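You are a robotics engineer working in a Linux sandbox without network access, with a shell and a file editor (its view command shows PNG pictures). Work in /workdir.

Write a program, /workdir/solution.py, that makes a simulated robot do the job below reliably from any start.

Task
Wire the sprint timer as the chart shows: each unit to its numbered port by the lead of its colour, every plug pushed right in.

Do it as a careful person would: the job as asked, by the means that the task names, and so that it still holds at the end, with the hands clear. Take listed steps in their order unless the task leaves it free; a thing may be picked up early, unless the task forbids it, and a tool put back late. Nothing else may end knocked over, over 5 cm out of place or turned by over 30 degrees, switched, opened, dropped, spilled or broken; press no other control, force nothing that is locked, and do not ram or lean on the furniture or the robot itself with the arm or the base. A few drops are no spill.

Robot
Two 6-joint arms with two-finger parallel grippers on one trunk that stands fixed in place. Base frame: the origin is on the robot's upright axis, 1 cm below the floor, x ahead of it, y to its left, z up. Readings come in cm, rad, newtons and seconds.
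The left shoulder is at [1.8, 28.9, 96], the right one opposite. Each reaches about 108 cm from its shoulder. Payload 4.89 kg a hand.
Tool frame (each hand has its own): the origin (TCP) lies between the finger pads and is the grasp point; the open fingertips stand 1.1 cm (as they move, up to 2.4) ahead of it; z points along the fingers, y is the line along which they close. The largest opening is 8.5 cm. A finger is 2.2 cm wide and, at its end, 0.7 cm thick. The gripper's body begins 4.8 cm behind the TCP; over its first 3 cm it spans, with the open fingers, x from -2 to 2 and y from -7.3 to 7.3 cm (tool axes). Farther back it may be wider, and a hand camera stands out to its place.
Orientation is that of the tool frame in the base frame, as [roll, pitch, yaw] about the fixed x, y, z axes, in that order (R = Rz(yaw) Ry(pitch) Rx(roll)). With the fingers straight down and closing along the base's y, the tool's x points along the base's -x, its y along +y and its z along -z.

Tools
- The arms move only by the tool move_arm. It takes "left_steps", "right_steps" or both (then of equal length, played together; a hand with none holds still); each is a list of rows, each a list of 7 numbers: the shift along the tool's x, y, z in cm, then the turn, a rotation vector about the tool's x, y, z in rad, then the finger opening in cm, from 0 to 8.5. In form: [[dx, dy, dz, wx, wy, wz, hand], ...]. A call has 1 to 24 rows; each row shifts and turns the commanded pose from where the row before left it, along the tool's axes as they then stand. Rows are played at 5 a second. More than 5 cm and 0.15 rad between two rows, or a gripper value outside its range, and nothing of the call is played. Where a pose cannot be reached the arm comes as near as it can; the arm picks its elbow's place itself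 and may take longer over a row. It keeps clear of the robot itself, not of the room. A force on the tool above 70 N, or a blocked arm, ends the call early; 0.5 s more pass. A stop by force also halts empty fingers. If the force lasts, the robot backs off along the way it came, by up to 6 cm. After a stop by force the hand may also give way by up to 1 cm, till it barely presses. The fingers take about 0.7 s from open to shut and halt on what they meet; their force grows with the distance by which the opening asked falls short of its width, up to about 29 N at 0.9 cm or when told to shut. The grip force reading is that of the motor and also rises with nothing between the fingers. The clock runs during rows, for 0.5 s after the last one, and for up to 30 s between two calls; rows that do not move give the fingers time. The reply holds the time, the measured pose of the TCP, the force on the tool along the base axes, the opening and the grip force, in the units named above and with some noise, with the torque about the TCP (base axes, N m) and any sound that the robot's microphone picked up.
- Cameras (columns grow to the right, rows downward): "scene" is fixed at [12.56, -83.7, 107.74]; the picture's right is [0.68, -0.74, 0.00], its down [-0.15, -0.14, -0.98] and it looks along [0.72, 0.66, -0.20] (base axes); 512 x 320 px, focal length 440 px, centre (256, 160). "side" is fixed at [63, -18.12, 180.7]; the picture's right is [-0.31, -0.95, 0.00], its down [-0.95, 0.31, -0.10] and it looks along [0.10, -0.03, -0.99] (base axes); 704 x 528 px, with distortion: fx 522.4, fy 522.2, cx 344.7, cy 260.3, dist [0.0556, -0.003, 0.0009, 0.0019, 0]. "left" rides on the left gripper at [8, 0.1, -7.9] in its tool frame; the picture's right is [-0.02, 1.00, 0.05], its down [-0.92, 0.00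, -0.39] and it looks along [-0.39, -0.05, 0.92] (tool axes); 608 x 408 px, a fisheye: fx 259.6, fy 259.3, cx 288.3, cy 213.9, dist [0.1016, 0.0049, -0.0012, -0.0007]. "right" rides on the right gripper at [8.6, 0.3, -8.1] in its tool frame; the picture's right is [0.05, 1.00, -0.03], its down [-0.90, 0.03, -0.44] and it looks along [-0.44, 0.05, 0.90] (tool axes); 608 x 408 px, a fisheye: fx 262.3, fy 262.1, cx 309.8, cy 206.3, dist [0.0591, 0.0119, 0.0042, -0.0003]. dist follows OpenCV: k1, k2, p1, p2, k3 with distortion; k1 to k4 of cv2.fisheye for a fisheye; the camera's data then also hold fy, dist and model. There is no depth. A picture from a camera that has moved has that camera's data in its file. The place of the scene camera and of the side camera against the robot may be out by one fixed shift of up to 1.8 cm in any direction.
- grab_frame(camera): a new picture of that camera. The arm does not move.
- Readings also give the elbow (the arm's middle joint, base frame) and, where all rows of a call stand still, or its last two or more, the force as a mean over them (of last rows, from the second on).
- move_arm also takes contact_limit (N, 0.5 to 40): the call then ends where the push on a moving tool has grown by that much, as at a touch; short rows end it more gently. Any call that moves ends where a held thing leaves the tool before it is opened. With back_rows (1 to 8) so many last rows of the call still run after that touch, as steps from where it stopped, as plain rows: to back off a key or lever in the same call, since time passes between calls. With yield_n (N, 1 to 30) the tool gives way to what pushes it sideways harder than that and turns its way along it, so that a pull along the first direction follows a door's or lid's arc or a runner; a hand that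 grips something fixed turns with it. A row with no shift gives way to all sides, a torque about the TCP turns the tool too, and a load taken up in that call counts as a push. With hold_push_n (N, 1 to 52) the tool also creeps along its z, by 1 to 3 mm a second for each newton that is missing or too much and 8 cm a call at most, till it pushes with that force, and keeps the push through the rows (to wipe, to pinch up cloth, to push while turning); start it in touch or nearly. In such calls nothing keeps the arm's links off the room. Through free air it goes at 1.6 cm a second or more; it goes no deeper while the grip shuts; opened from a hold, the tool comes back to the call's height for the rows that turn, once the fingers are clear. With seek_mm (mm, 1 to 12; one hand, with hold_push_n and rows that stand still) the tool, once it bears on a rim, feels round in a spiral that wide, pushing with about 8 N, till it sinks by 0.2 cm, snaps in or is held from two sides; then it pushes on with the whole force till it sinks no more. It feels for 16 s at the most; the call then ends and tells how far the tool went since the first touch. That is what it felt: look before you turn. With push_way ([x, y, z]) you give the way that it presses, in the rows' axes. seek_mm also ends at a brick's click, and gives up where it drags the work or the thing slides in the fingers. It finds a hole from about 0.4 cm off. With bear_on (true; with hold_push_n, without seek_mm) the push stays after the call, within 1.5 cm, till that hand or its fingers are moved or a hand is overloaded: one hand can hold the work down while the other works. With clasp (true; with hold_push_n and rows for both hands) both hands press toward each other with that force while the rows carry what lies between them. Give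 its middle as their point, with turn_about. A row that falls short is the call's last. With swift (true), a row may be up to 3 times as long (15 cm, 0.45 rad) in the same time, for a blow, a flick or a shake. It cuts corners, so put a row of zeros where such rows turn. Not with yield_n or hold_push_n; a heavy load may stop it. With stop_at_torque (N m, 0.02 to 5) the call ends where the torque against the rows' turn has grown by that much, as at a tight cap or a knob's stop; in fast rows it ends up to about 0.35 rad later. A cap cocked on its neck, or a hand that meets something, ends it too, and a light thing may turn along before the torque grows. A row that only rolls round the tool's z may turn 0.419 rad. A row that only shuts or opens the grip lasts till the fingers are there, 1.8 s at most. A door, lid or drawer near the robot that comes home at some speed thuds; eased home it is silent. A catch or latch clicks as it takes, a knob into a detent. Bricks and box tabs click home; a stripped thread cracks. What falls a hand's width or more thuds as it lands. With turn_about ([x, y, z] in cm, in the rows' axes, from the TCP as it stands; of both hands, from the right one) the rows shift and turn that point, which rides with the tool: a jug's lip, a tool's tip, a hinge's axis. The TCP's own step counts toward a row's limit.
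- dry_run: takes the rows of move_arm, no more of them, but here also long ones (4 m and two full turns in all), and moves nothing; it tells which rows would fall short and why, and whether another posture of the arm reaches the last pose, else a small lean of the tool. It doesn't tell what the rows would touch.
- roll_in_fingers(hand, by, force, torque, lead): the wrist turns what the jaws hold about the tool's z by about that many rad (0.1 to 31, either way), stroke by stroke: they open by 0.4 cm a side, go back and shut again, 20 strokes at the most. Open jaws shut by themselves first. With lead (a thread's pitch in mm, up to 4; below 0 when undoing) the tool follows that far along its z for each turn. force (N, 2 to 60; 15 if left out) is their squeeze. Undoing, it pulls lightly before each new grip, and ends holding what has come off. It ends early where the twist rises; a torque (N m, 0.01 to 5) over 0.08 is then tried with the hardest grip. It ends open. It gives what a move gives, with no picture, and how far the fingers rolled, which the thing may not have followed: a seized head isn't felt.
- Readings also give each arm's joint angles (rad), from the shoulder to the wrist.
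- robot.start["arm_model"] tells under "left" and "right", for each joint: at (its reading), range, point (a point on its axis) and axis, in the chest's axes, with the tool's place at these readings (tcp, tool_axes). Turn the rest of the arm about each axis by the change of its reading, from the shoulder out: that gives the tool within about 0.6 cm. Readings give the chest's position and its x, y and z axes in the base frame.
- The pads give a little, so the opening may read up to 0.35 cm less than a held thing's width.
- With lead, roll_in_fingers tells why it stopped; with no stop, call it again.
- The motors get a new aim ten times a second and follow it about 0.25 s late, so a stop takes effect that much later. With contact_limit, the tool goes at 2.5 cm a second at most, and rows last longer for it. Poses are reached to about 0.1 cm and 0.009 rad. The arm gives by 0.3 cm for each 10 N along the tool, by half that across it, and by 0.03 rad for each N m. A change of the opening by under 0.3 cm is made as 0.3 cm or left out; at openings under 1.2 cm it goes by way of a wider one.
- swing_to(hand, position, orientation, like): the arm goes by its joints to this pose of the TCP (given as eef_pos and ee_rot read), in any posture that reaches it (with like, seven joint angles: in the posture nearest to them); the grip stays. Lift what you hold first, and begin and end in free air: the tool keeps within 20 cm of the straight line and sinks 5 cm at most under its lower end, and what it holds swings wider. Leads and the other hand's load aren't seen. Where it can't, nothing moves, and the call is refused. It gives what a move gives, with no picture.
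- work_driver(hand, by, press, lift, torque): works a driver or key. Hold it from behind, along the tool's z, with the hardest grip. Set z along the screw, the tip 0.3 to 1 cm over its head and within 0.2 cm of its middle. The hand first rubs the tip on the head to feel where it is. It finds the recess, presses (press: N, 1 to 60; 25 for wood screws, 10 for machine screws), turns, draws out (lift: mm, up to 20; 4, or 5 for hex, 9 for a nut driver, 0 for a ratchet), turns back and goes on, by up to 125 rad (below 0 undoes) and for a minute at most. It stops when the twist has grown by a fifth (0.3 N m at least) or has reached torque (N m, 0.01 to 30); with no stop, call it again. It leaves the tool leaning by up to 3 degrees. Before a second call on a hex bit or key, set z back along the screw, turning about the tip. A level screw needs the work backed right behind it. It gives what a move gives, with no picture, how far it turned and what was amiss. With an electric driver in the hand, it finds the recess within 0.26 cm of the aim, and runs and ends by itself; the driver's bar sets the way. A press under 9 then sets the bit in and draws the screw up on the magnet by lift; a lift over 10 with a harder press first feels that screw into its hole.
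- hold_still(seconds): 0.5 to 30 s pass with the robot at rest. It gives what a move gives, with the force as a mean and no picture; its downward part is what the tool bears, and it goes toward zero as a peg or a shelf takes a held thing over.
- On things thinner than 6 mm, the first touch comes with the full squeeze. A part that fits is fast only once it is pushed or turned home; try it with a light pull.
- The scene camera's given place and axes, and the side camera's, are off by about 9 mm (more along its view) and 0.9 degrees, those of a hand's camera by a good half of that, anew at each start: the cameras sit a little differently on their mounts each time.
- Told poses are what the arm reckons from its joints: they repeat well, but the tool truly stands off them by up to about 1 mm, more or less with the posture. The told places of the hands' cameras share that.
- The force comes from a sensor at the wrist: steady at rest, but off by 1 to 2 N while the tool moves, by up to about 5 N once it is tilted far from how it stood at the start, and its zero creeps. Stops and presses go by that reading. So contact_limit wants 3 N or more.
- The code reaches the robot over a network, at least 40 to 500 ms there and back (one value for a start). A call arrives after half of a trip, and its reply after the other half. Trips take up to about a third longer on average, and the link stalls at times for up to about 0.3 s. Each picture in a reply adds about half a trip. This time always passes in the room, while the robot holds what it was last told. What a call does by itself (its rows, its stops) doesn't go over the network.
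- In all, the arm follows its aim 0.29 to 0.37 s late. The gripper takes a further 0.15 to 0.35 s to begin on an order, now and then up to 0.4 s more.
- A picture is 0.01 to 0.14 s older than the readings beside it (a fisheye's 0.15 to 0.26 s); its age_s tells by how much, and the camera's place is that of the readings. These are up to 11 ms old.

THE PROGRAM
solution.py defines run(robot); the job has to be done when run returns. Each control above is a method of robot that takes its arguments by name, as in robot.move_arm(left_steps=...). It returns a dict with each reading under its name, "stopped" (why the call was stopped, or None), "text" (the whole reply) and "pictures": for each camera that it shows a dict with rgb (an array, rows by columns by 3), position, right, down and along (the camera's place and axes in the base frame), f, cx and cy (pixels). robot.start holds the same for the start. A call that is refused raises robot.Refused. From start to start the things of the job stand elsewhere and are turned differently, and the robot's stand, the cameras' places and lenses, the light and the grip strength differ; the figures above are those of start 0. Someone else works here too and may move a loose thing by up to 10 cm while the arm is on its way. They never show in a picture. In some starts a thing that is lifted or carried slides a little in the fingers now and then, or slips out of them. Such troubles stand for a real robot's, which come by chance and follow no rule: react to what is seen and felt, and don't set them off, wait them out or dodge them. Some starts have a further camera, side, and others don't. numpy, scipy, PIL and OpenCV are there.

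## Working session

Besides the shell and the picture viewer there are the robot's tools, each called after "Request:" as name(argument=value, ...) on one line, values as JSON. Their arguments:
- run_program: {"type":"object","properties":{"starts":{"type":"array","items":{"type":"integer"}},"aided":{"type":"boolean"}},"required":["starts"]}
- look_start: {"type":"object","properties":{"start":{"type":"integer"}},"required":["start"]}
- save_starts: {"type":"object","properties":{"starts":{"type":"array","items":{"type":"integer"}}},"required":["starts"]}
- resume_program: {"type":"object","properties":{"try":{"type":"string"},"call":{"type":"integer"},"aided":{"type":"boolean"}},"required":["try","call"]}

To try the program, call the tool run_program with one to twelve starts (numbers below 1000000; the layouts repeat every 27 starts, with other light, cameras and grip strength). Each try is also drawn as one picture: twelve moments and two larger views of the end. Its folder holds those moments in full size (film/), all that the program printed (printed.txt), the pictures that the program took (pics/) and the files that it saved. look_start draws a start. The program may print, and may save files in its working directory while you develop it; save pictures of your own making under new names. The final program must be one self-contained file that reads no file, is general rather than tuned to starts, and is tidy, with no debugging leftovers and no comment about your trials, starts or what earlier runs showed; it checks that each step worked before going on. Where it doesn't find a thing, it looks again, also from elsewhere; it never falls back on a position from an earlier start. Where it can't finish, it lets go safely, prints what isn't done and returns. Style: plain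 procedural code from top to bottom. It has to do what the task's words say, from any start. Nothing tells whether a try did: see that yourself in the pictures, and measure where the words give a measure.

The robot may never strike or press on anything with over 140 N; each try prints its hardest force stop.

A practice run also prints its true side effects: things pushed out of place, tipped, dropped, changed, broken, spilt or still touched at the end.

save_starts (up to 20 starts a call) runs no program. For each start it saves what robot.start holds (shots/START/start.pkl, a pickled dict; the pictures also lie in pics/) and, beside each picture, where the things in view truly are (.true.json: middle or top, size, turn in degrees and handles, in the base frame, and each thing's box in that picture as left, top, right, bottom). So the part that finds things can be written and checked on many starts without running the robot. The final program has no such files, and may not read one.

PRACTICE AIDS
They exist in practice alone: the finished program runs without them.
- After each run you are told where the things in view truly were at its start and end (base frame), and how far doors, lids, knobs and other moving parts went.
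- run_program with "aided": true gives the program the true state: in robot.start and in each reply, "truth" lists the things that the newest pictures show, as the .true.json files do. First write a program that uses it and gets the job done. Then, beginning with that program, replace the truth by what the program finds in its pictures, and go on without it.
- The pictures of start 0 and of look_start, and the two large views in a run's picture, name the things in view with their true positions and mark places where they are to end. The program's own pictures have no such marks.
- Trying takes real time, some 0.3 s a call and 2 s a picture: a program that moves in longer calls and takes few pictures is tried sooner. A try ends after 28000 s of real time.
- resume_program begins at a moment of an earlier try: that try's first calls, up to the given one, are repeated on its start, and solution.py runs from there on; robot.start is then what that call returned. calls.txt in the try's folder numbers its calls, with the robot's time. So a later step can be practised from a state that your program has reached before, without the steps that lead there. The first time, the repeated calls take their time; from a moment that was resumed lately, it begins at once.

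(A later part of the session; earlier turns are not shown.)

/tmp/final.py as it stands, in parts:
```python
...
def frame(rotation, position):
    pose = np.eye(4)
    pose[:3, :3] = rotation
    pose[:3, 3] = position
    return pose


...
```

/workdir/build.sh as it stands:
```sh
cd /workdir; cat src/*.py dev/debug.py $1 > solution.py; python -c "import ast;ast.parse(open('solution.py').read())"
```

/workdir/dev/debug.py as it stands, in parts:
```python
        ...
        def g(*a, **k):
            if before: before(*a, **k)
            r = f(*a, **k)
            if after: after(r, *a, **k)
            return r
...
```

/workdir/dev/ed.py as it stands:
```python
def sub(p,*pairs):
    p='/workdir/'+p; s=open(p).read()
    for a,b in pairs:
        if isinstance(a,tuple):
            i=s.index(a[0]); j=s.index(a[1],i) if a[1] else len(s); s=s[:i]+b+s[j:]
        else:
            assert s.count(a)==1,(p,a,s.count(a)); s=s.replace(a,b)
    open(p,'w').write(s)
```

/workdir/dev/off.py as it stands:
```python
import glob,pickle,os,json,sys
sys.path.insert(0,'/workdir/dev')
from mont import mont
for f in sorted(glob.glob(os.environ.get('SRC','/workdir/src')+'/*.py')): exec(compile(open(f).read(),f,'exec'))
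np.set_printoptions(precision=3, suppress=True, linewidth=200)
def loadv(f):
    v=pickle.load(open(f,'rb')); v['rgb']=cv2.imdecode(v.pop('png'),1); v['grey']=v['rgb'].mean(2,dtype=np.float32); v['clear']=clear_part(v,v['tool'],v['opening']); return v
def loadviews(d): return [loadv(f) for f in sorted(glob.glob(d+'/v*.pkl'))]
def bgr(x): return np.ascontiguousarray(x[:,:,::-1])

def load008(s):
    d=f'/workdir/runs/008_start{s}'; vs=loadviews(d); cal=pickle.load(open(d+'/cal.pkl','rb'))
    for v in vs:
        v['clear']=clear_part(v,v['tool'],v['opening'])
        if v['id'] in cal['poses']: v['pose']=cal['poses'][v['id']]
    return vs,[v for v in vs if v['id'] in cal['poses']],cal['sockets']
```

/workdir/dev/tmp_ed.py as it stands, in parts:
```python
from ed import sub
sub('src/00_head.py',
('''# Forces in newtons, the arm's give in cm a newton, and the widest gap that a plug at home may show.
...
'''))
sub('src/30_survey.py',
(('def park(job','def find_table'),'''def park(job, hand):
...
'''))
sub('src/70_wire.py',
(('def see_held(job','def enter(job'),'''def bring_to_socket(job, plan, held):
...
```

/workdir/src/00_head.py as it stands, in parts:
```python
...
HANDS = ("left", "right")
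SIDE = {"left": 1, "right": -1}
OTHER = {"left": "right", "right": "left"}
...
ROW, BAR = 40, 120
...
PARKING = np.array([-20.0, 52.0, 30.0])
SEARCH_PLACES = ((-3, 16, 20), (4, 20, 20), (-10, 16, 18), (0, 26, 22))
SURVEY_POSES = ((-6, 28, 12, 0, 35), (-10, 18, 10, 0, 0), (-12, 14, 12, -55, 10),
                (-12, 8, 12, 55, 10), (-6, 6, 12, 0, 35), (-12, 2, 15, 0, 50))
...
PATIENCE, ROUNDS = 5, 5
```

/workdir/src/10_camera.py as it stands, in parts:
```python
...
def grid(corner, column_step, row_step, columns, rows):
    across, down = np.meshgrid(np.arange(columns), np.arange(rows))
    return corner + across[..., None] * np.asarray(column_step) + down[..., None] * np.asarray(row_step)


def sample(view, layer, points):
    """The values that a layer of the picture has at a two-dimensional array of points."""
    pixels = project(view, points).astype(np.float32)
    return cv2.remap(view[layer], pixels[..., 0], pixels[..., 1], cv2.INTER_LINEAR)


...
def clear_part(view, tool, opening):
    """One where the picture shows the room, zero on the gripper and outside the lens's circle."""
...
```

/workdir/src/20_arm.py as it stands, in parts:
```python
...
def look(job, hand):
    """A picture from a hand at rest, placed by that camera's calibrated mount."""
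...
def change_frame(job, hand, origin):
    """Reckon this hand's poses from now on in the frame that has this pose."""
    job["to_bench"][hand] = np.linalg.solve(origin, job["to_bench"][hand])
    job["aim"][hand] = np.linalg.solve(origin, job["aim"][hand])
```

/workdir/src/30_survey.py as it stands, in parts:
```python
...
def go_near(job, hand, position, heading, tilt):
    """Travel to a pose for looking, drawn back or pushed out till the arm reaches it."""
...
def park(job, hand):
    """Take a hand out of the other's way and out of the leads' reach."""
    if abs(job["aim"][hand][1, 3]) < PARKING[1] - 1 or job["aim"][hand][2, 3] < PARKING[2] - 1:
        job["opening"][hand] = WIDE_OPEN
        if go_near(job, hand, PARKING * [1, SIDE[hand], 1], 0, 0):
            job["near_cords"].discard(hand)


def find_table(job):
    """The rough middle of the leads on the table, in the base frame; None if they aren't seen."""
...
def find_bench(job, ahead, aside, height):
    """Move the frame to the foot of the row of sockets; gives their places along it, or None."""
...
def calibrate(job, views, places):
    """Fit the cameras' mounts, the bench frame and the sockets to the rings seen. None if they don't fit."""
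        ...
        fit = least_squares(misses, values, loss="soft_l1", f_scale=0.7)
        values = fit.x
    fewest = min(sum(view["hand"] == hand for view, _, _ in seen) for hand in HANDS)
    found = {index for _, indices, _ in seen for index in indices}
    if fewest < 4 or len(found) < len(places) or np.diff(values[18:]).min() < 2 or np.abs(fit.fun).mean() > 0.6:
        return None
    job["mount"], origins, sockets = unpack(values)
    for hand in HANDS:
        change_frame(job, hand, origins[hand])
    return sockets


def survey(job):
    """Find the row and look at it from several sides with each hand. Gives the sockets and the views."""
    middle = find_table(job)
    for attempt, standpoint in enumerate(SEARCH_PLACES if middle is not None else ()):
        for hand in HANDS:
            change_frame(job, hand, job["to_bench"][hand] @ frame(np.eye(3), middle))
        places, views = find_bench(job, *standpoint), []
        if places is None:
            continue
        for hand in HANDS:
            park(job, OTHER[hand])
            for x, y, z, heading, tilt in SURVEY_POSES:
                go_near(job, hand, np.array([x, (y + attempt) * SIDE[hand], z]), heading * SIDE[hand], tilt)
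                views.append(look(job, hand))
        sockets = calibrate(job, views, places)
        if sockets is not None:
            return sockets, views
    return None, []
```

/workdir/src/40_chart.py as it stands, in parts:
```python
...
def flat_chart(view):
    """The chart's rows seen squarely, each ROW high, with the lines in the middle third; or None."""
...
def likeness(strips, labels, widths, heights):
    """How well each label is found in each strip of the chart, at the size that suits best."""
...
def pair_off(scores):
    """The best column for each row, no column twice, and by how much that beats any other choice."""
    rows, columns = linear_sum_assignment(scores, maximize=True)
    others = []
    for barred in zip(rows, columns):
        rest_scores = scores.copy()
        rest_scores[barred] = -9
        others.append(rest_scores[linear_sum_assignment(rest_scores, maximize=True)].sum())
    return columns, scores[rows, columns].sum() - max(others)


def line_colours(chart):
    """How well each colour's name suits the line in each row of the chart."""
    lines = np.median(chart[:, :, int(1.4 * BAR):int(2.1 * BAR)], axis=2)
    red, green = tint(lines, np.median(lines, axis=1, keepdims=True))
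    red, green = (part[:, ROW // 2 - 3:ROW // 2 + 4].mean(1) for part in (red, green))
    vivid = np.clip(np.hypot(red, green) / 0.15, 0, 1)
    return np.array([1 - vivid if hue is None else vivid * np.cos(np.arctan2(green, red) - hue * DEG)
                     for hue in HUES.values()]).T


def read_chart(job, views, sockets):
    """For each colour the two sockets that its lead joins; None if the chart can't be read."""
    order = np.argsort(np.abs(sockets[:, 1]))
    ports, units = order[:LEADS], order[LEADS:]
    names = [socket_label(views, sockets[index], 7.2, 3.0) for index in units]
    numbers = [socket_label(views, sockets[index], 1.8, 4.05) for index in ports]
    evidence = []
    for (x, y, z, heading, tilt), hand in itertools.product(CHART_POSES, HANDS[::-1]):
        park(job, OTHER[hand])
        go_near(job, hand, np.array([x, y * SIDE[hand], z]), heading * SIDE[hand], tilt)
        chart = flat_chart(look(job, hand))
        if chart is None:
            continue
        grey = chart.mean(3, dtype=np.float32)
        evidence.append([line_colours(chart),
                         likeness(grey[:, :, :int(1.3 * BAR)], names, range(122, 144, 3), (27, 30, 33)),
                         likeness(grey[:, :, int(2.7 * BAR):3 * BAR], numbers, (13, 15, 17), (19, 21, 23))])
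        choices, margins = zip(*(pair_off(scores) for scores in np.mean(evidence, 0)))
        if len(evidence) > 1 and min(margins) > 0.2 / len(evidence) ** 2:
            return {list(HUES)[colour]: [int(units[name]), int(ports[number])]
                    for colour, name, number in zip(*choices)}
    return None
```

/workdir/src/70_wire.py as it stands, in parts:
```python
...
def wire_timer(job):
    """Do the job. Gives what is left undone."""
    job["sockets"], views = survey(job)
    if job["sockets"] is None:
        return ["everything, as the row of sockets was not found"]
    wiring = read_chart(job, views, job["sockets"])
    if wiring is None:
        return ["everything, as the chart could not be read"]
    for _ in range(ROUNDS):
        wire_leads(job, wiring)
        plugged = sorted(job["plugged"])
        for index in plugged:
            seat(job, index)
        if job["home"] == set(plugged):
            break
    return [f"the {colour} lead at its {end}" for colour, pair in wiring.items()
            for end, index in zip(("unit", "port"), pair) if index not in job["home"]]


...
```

View /tmp/a.png

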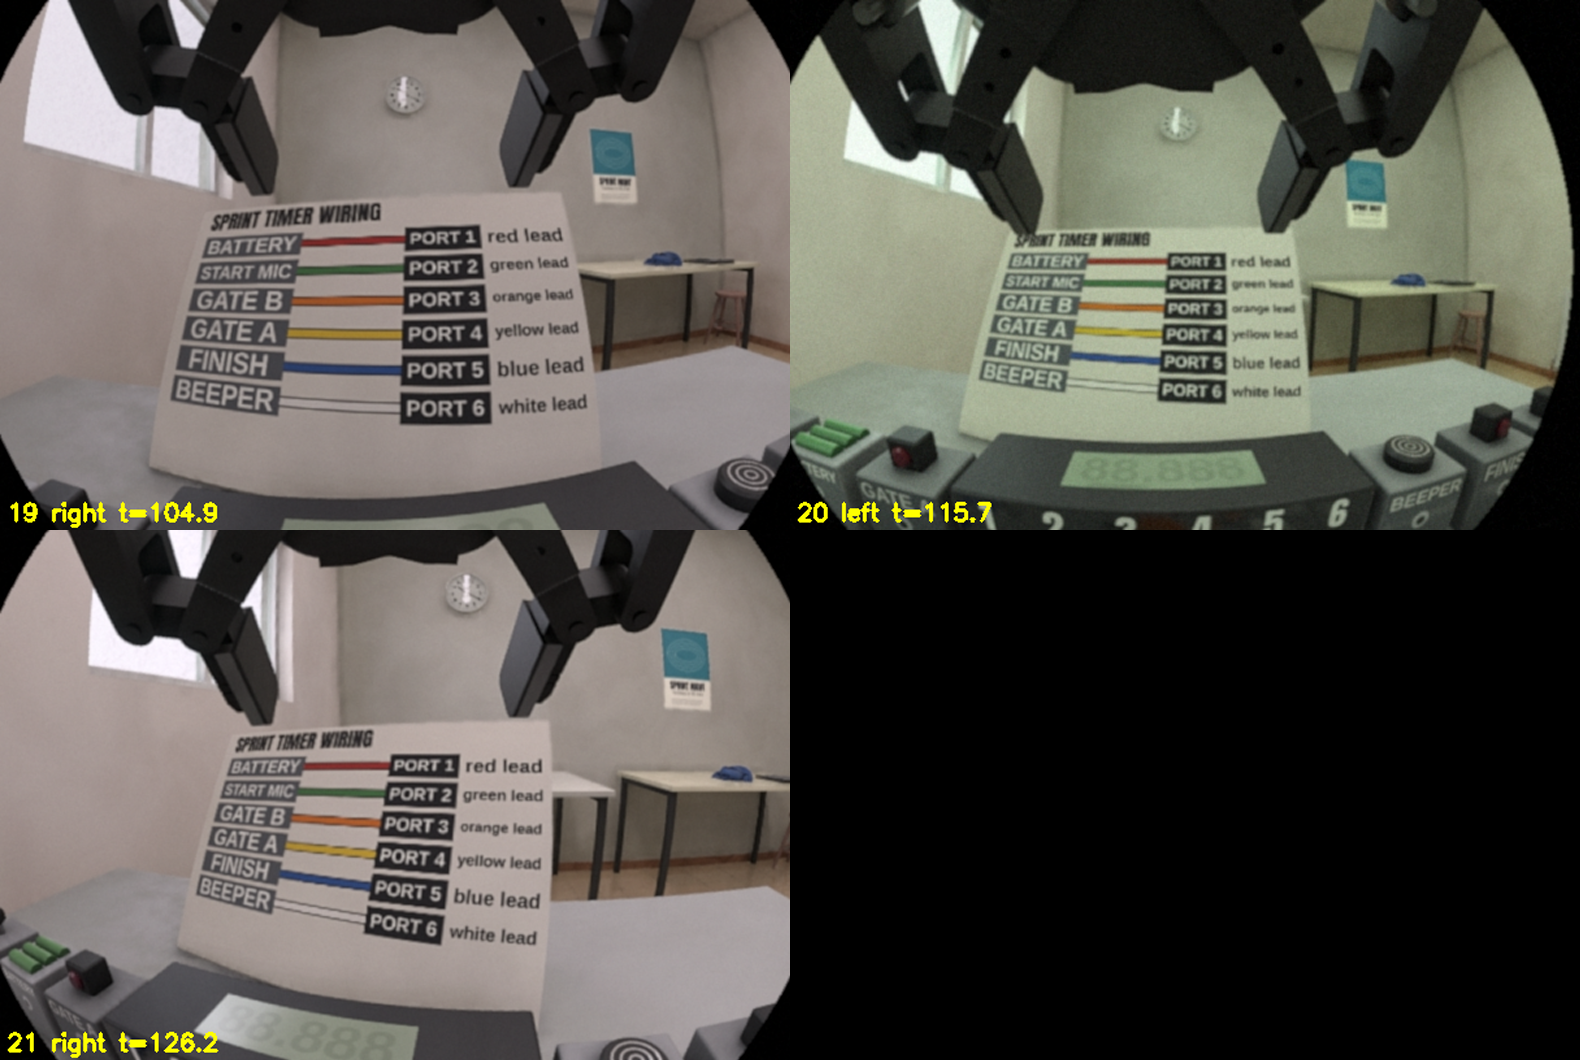

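View /tmp/b.png

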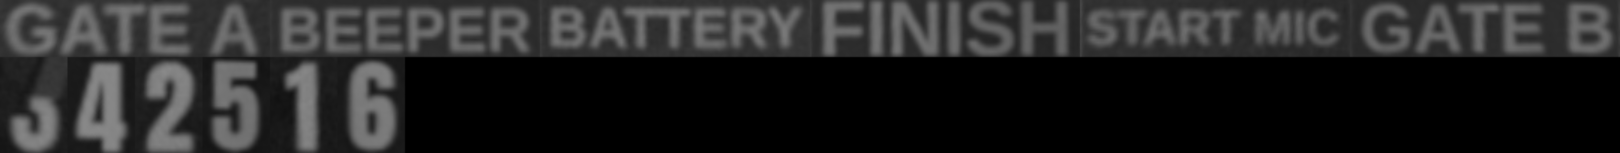

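```bash
cd /workdir/dev && sed -n '/^def gripper_boxes/,/^def tint/p' ../src/10_camera.py; cat > t48.py <<'E'
from off import *
import multiprocessing as mp
def label(views, socket, width, top, n):
    points = grid(socket + [0.15, width / 2, top], -0.04 * Y, -0.04 * Z, int(width / 0.04), int((top - 1.45) / 0.04))
    sights = [points.mean((0, 1)) - view["pose"][:3, 3] for view in views]
    detail = [sight[0] / (sight @ sight) * sample(view, "clear", points).mean() ** 20 for view, sight in zip(views, sights)]
    cuts=[sample(views[i], "grey", points) for i in np.argsort(detail)[-n:]]
    return np.median([cut/(np.percentile(cut,90)+1) for cut in cuts],axis=0).astype(np.float32)
def one(d):
    vs=[loadv(f) for f in sorted(glob.glob(d+'/v*.pkl'))[:24]]; sv=[v for v in vs if v['by']=='survey'][-12:]; cv=[v for v in vs if v['by']=='read_chart']
    j=cv[0]['job']; sockets=j['sockets']
    for v in sv: v['pose']=j['to_bench'][v['hand']]@v['told']@j['mount'][v['hand']]
    units=[10,11,0,9,1,2]; ports=[8,7,6,5,4,3]; out=[]; ims=[]
    charts=[c.mean(3,dtype=np.float32) for c in map(flat_chart,cv[:2]) if c is not None]
    for mode in range(3):
        if mode==1:
            for v in sv: v['clear']=clear_part(v,j['to_bench'][v['hand']]@np.linalg.solve(v['to_bench'],v['tool']),v['opening'])
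        n=3 if mode==2 else 1
        names = [label(sv, sockets[index], 7.2, 3.0,n) for index in units]
        numbers = [label(sv, sockets[index], 1.8, 4.05,n) for index in ports]
        A=np.mean([likeness(g[:, :, :int(1.3 * BAR)], names, range(122 if mode==0 else 101, 144, 3), (27, 30, 33)) for g in charts],0)
        B=np.mean([likeness(g[:, :, int(2.7 * BAR):3 * BAR], numbers, (13, 15, 17), (19, 21, 23)) for g in charts],0)
        for S in (A,B):
            c,m=pair_off(S); out+=[m if (c==np.arange(6)).all() else -m, np.diag(S).min()]
        ims.append(np.hstack(numbers))
    return d,np.array(out),np.hstack(ims)
if __name__=='__main__':
    ds=[d for d in sorted(glob.glob('../runs/01[457]_*')+glob.glob('../runs/029*')) if '234' not in d]
    with mp.Pool(2) as P: R=P.map(one,ds)
    M=np.array([r[1] for r in R]); print(np.sort(M,0)[:4]); print(np.median(M,0))
    ims=[r[2] for r in R]+[R[0][2]*0]
    cv2.imwrite('/tmp/a.png',np.uint8(np.clip(np.hstack([np.vstack(ims[:16]),np.vstack(ims[16:32])])*220,0,255)))
E
time python t48.py
```

```text
def gripper_boxes(opening):
    """The corners of boxes, in the tool frame, that together hold the gripper and its camera."""
    half, tip = opening / 2, np.interp(opening, (3.0, 5.0, 8.5), (FINGERTIP, 2.1, 1.1))
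    boxes = [((-1.1, 1.1), (half, half + 0.7), (tip - 0.7, tip)),
             ((-1.1, 1.1), (half, half + 1.3), (tip - 3.8, tip - 0.7)),
             ((-1.4, 1.4), (half, half + 2.2), (tip - 5.0, tip - 3.8)),
             ((-2.0, 2.0), (half, half + 4.0), (tip - 7.0, tip - 5.0)),
             ((-2.0, 2.0), (0.0, 7.3), (-9.0, tip - 7.0)),
             ((-5.5, 4.0), (0.0, 4.5), (-20.0, -8.5)),
             ((4.0, 9.8), (0.0, 2.5), (-12.5, -8.5))]
    corners = np.array([list(itertools.product(*box)) for box in boxes])
    return np.concatenate([corners, corners * [1, -1, 1]])


def clear_part(view, tool, opening):
    """One where the picture shows the room, zero on the gripper and outside the lens's circle."""
    hidden = np.zeros(view["grey"].shape, np.uint8)
    for corners in gripper_boxes(opening):
        if corners[:, 2].max() > -8:
            cv2.fillConvexPoly(hidden, cv2.convexHull(project(view, apply(tool, corners)).astype(np.int32)), 1)
    rows, columns = np.indices(hidden.shape)
    hidden[np.hypot(columns - view["cx"], rows - view["cy"]) > 1.12 * view["f"]] = 1
    return 1 - cv2.dilate(hidden, np.ones((9, 9), np.uint8)).astype(np.float32)


def tint(rgb, ground):
[[ 0.23   0.349 -0.044  0.69   0.21   0.853  0.1    0.862  0.121  0.529  0.079  0.878]
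 [ 0.232  0.352  0.1    0.862  0.218  0.881  0.101  0.873  0.168  0.562  0.097  0.88 ]
 [ 0.233  0.357  0.101  0.873  0.23   0.898  0.104  0.875  0.177  0.576  0.099  0.883]
 [ 0.246  0.362  0.104  0.875  0.232  0.902  0.106  0.877  0.184  0.623  0.103  0.884]]
[0.262 0.376 0.12  0.893 0.26  0.929 0.12  0.894 0.206 0.791 0.121 0.899]
real	1m14.940s
user	2m22.853s
sys	0m1.138s
```

View /tmp/a.png

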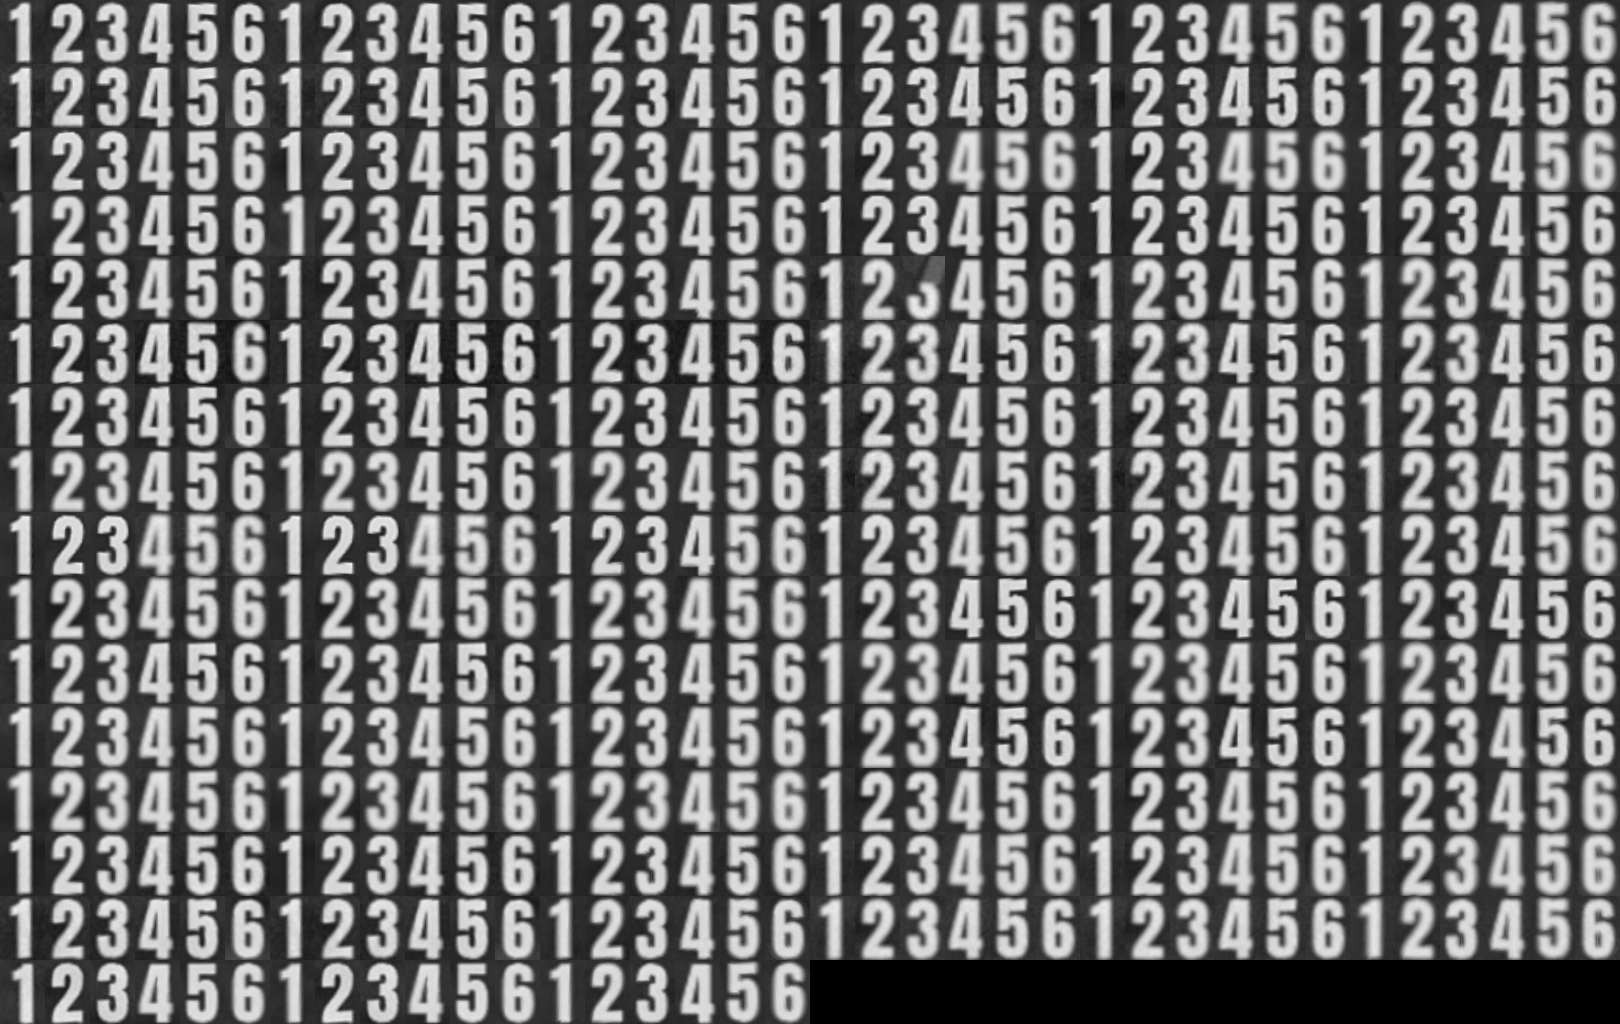

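```bash
cd /workdir/dev && python - <<'E'
from ed import sub
sub('src/30_survey.py',
('''        change_frame(job, hand, origins[hand])
    return sockets
''','''        change_frame(job, hand, origins[hand])
    for view in views:
        view["tool"] = np.linalg.solve(origins[view["hand"]], view["tool"])
        view["clear"] = clear_part(view, view["tool"], view["opening"])
    return sockets
'''),
(('def survey(job):',None),'''def survey(job, middle, attempt):
    """Find the row and look at it from several sides with each hand. Gives the sockets, or None, and the views."""
    for hand in HANDS:
        change_frame(job, hand, job["to_bench"][hand] @ frame(np.eye(3), middle))
    places, views = find_bench(job, *SEARCH_PLACES[attempt]), []
    if places is None:
        return None, views
    for hand in HANDS:
        park(job, OTHER[hand])
        for x, y, z, heading, tilt in SURVEY_POSES:
            go_near(job, hand, np.array([x, (y + attempt % 4) * SIDE[hand], z]), heading * SIDE[hand], tilt)
            views.append(look(job, hand))
    return calibrate(job, views, places), views
'''))
sub('src/00_head.py',('(-10, 16, 18), (0, 26, 22))','(-10, 16, 18), (0, 26, 22), (2, 15, 22), (-6, 22, 20))'))
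sub('src/40_chart.py',
('''    """The best column for each row, no column twice, and by how much that beats any other choice."""
    rows, columns = linear_sum_assignment(scores, maximize=True)
''','''    """The best column for each row, no column twice, and by how much that beats any other choice, if all fit."""
    rows, columns = linear_sum_assignment(scores, maximize=True)
    if scores[rows, columns].min() < 0.75:
        return columns, 0.0
'''),('range(122, 144, 3)','range(101, 144, 3)'))
sub('src/70_wire.py',
(('''    job["sockets"], views = survey(job)''','''    for _ in range(ROUNDS):
        wire_leads'''),'''    middle = find_table(job)
    if middle is None:
        return ["everything, as the leads were not found"]
    for attempt in range(len(SEARCH_PLACES)):
        job["sockets"], views = survey(job, middle, attempt)
        wiring = None if job["sockets"] is None else read_chart(job, views, job["sockets"])
        if wiring:
            break
    else:
        return ["everything, as the sockets were not found or the chart could not be read"]
'''))
E
awk 'length>120' ../src/*.py
cat > t49.py <<'E'
from off import *
M=[]
for d in sorted(glob.glob('../runs/01[457]_*')+glob.glob('../runs/029*')):
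    for f in sorted(glob.glob(d+'/v*.pkl'))[13:22]:
        v=loadv(f)
        if v['by']=='read_chart':
            c=flat_chart(v)
            if c is None: print(f,None); continue
            S=line_colours(c); M.append(S[np.arange(6),[0,3,1,2,4,5]])
print(np.sort(M,0)[:6],len(M))
E
python t49.py
```

```text
[[0.99  0.99  0.991 0.996 0.997 0.633]
 [0.993 0.99  0.992 0.996 0.997 0.714]
 [0.993 0.991 0.992 0.996 0.997 0.724]
 [0.993 0.991 0.992 0.996 0.998 0.76 ]
 [0.994 0.992 0.993 0.996 0.998 0.761]
 [0.994 0.993 0.993 0.997 0.998 0.765]] 71
```

```bash
cd /workdir/dev && python - <<'E'
from ed import sub
sub('src/40_chart.py',('vivid = np.clip(np.hypot(red, green) / 0.15, 0, 1)','vivid = np.interp(np.hypot(red, green), (0.08, 0.16), (0, 1))'))
E
sed -i 's/S=line_colours(c); M.append(.*/S=line_colours(c); L=np.median(c[:, :, 168:252], axis=2); r,g=tint(L,np.median(L,axis=1,keepdims=True)); M.append(np.r_[S[np.arange(6),[0,3,1,2,4,5]],np.hypot(r[:,17:24].mean(1),g[:,17:24].mean(1)),pair_off(S)[1]])/' t49.py && python t49.py; cd .. && sh build.sh
```

```text
[[0.99  0.956 0.991 0.996 0.997 1.    0.347 0.157 0.467 0.492 0.317 0.014 0.126]
 [0.993 0.99  0.992 0.996 0.997 1.    0.351 0.16  0.471 0.505 0.324 0.016 0.127]
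 [0.993 0.99  0.992 0.996 0.997 1.    0.351 0.161 0.472 0.505 0.324 0.019 0.132]
 [0.993 0.991 0.992 0.996 0.998 1.    0.356 0.164 0.48  0.509 0.325 0.019 0.132]
 [0.994 0.991 0.993 0.996 0.998 1.    0.369 0.164 0.483 0.51  0.329 0.02  0.132]
 [0.994 0.992 0.993 0.997 0.998 1.    0.372 0.164 0.485 0.517 0.333 0.021 0.134]] 71
```

```bash
cd /workdir && sed -i 's/(0.08, 0.16), (0, 1))/(0.07, 0.14), (0, 1))/' src/40_chart.py && sh build.sh && cp -r src old/src032
```

```text
(no output)
```

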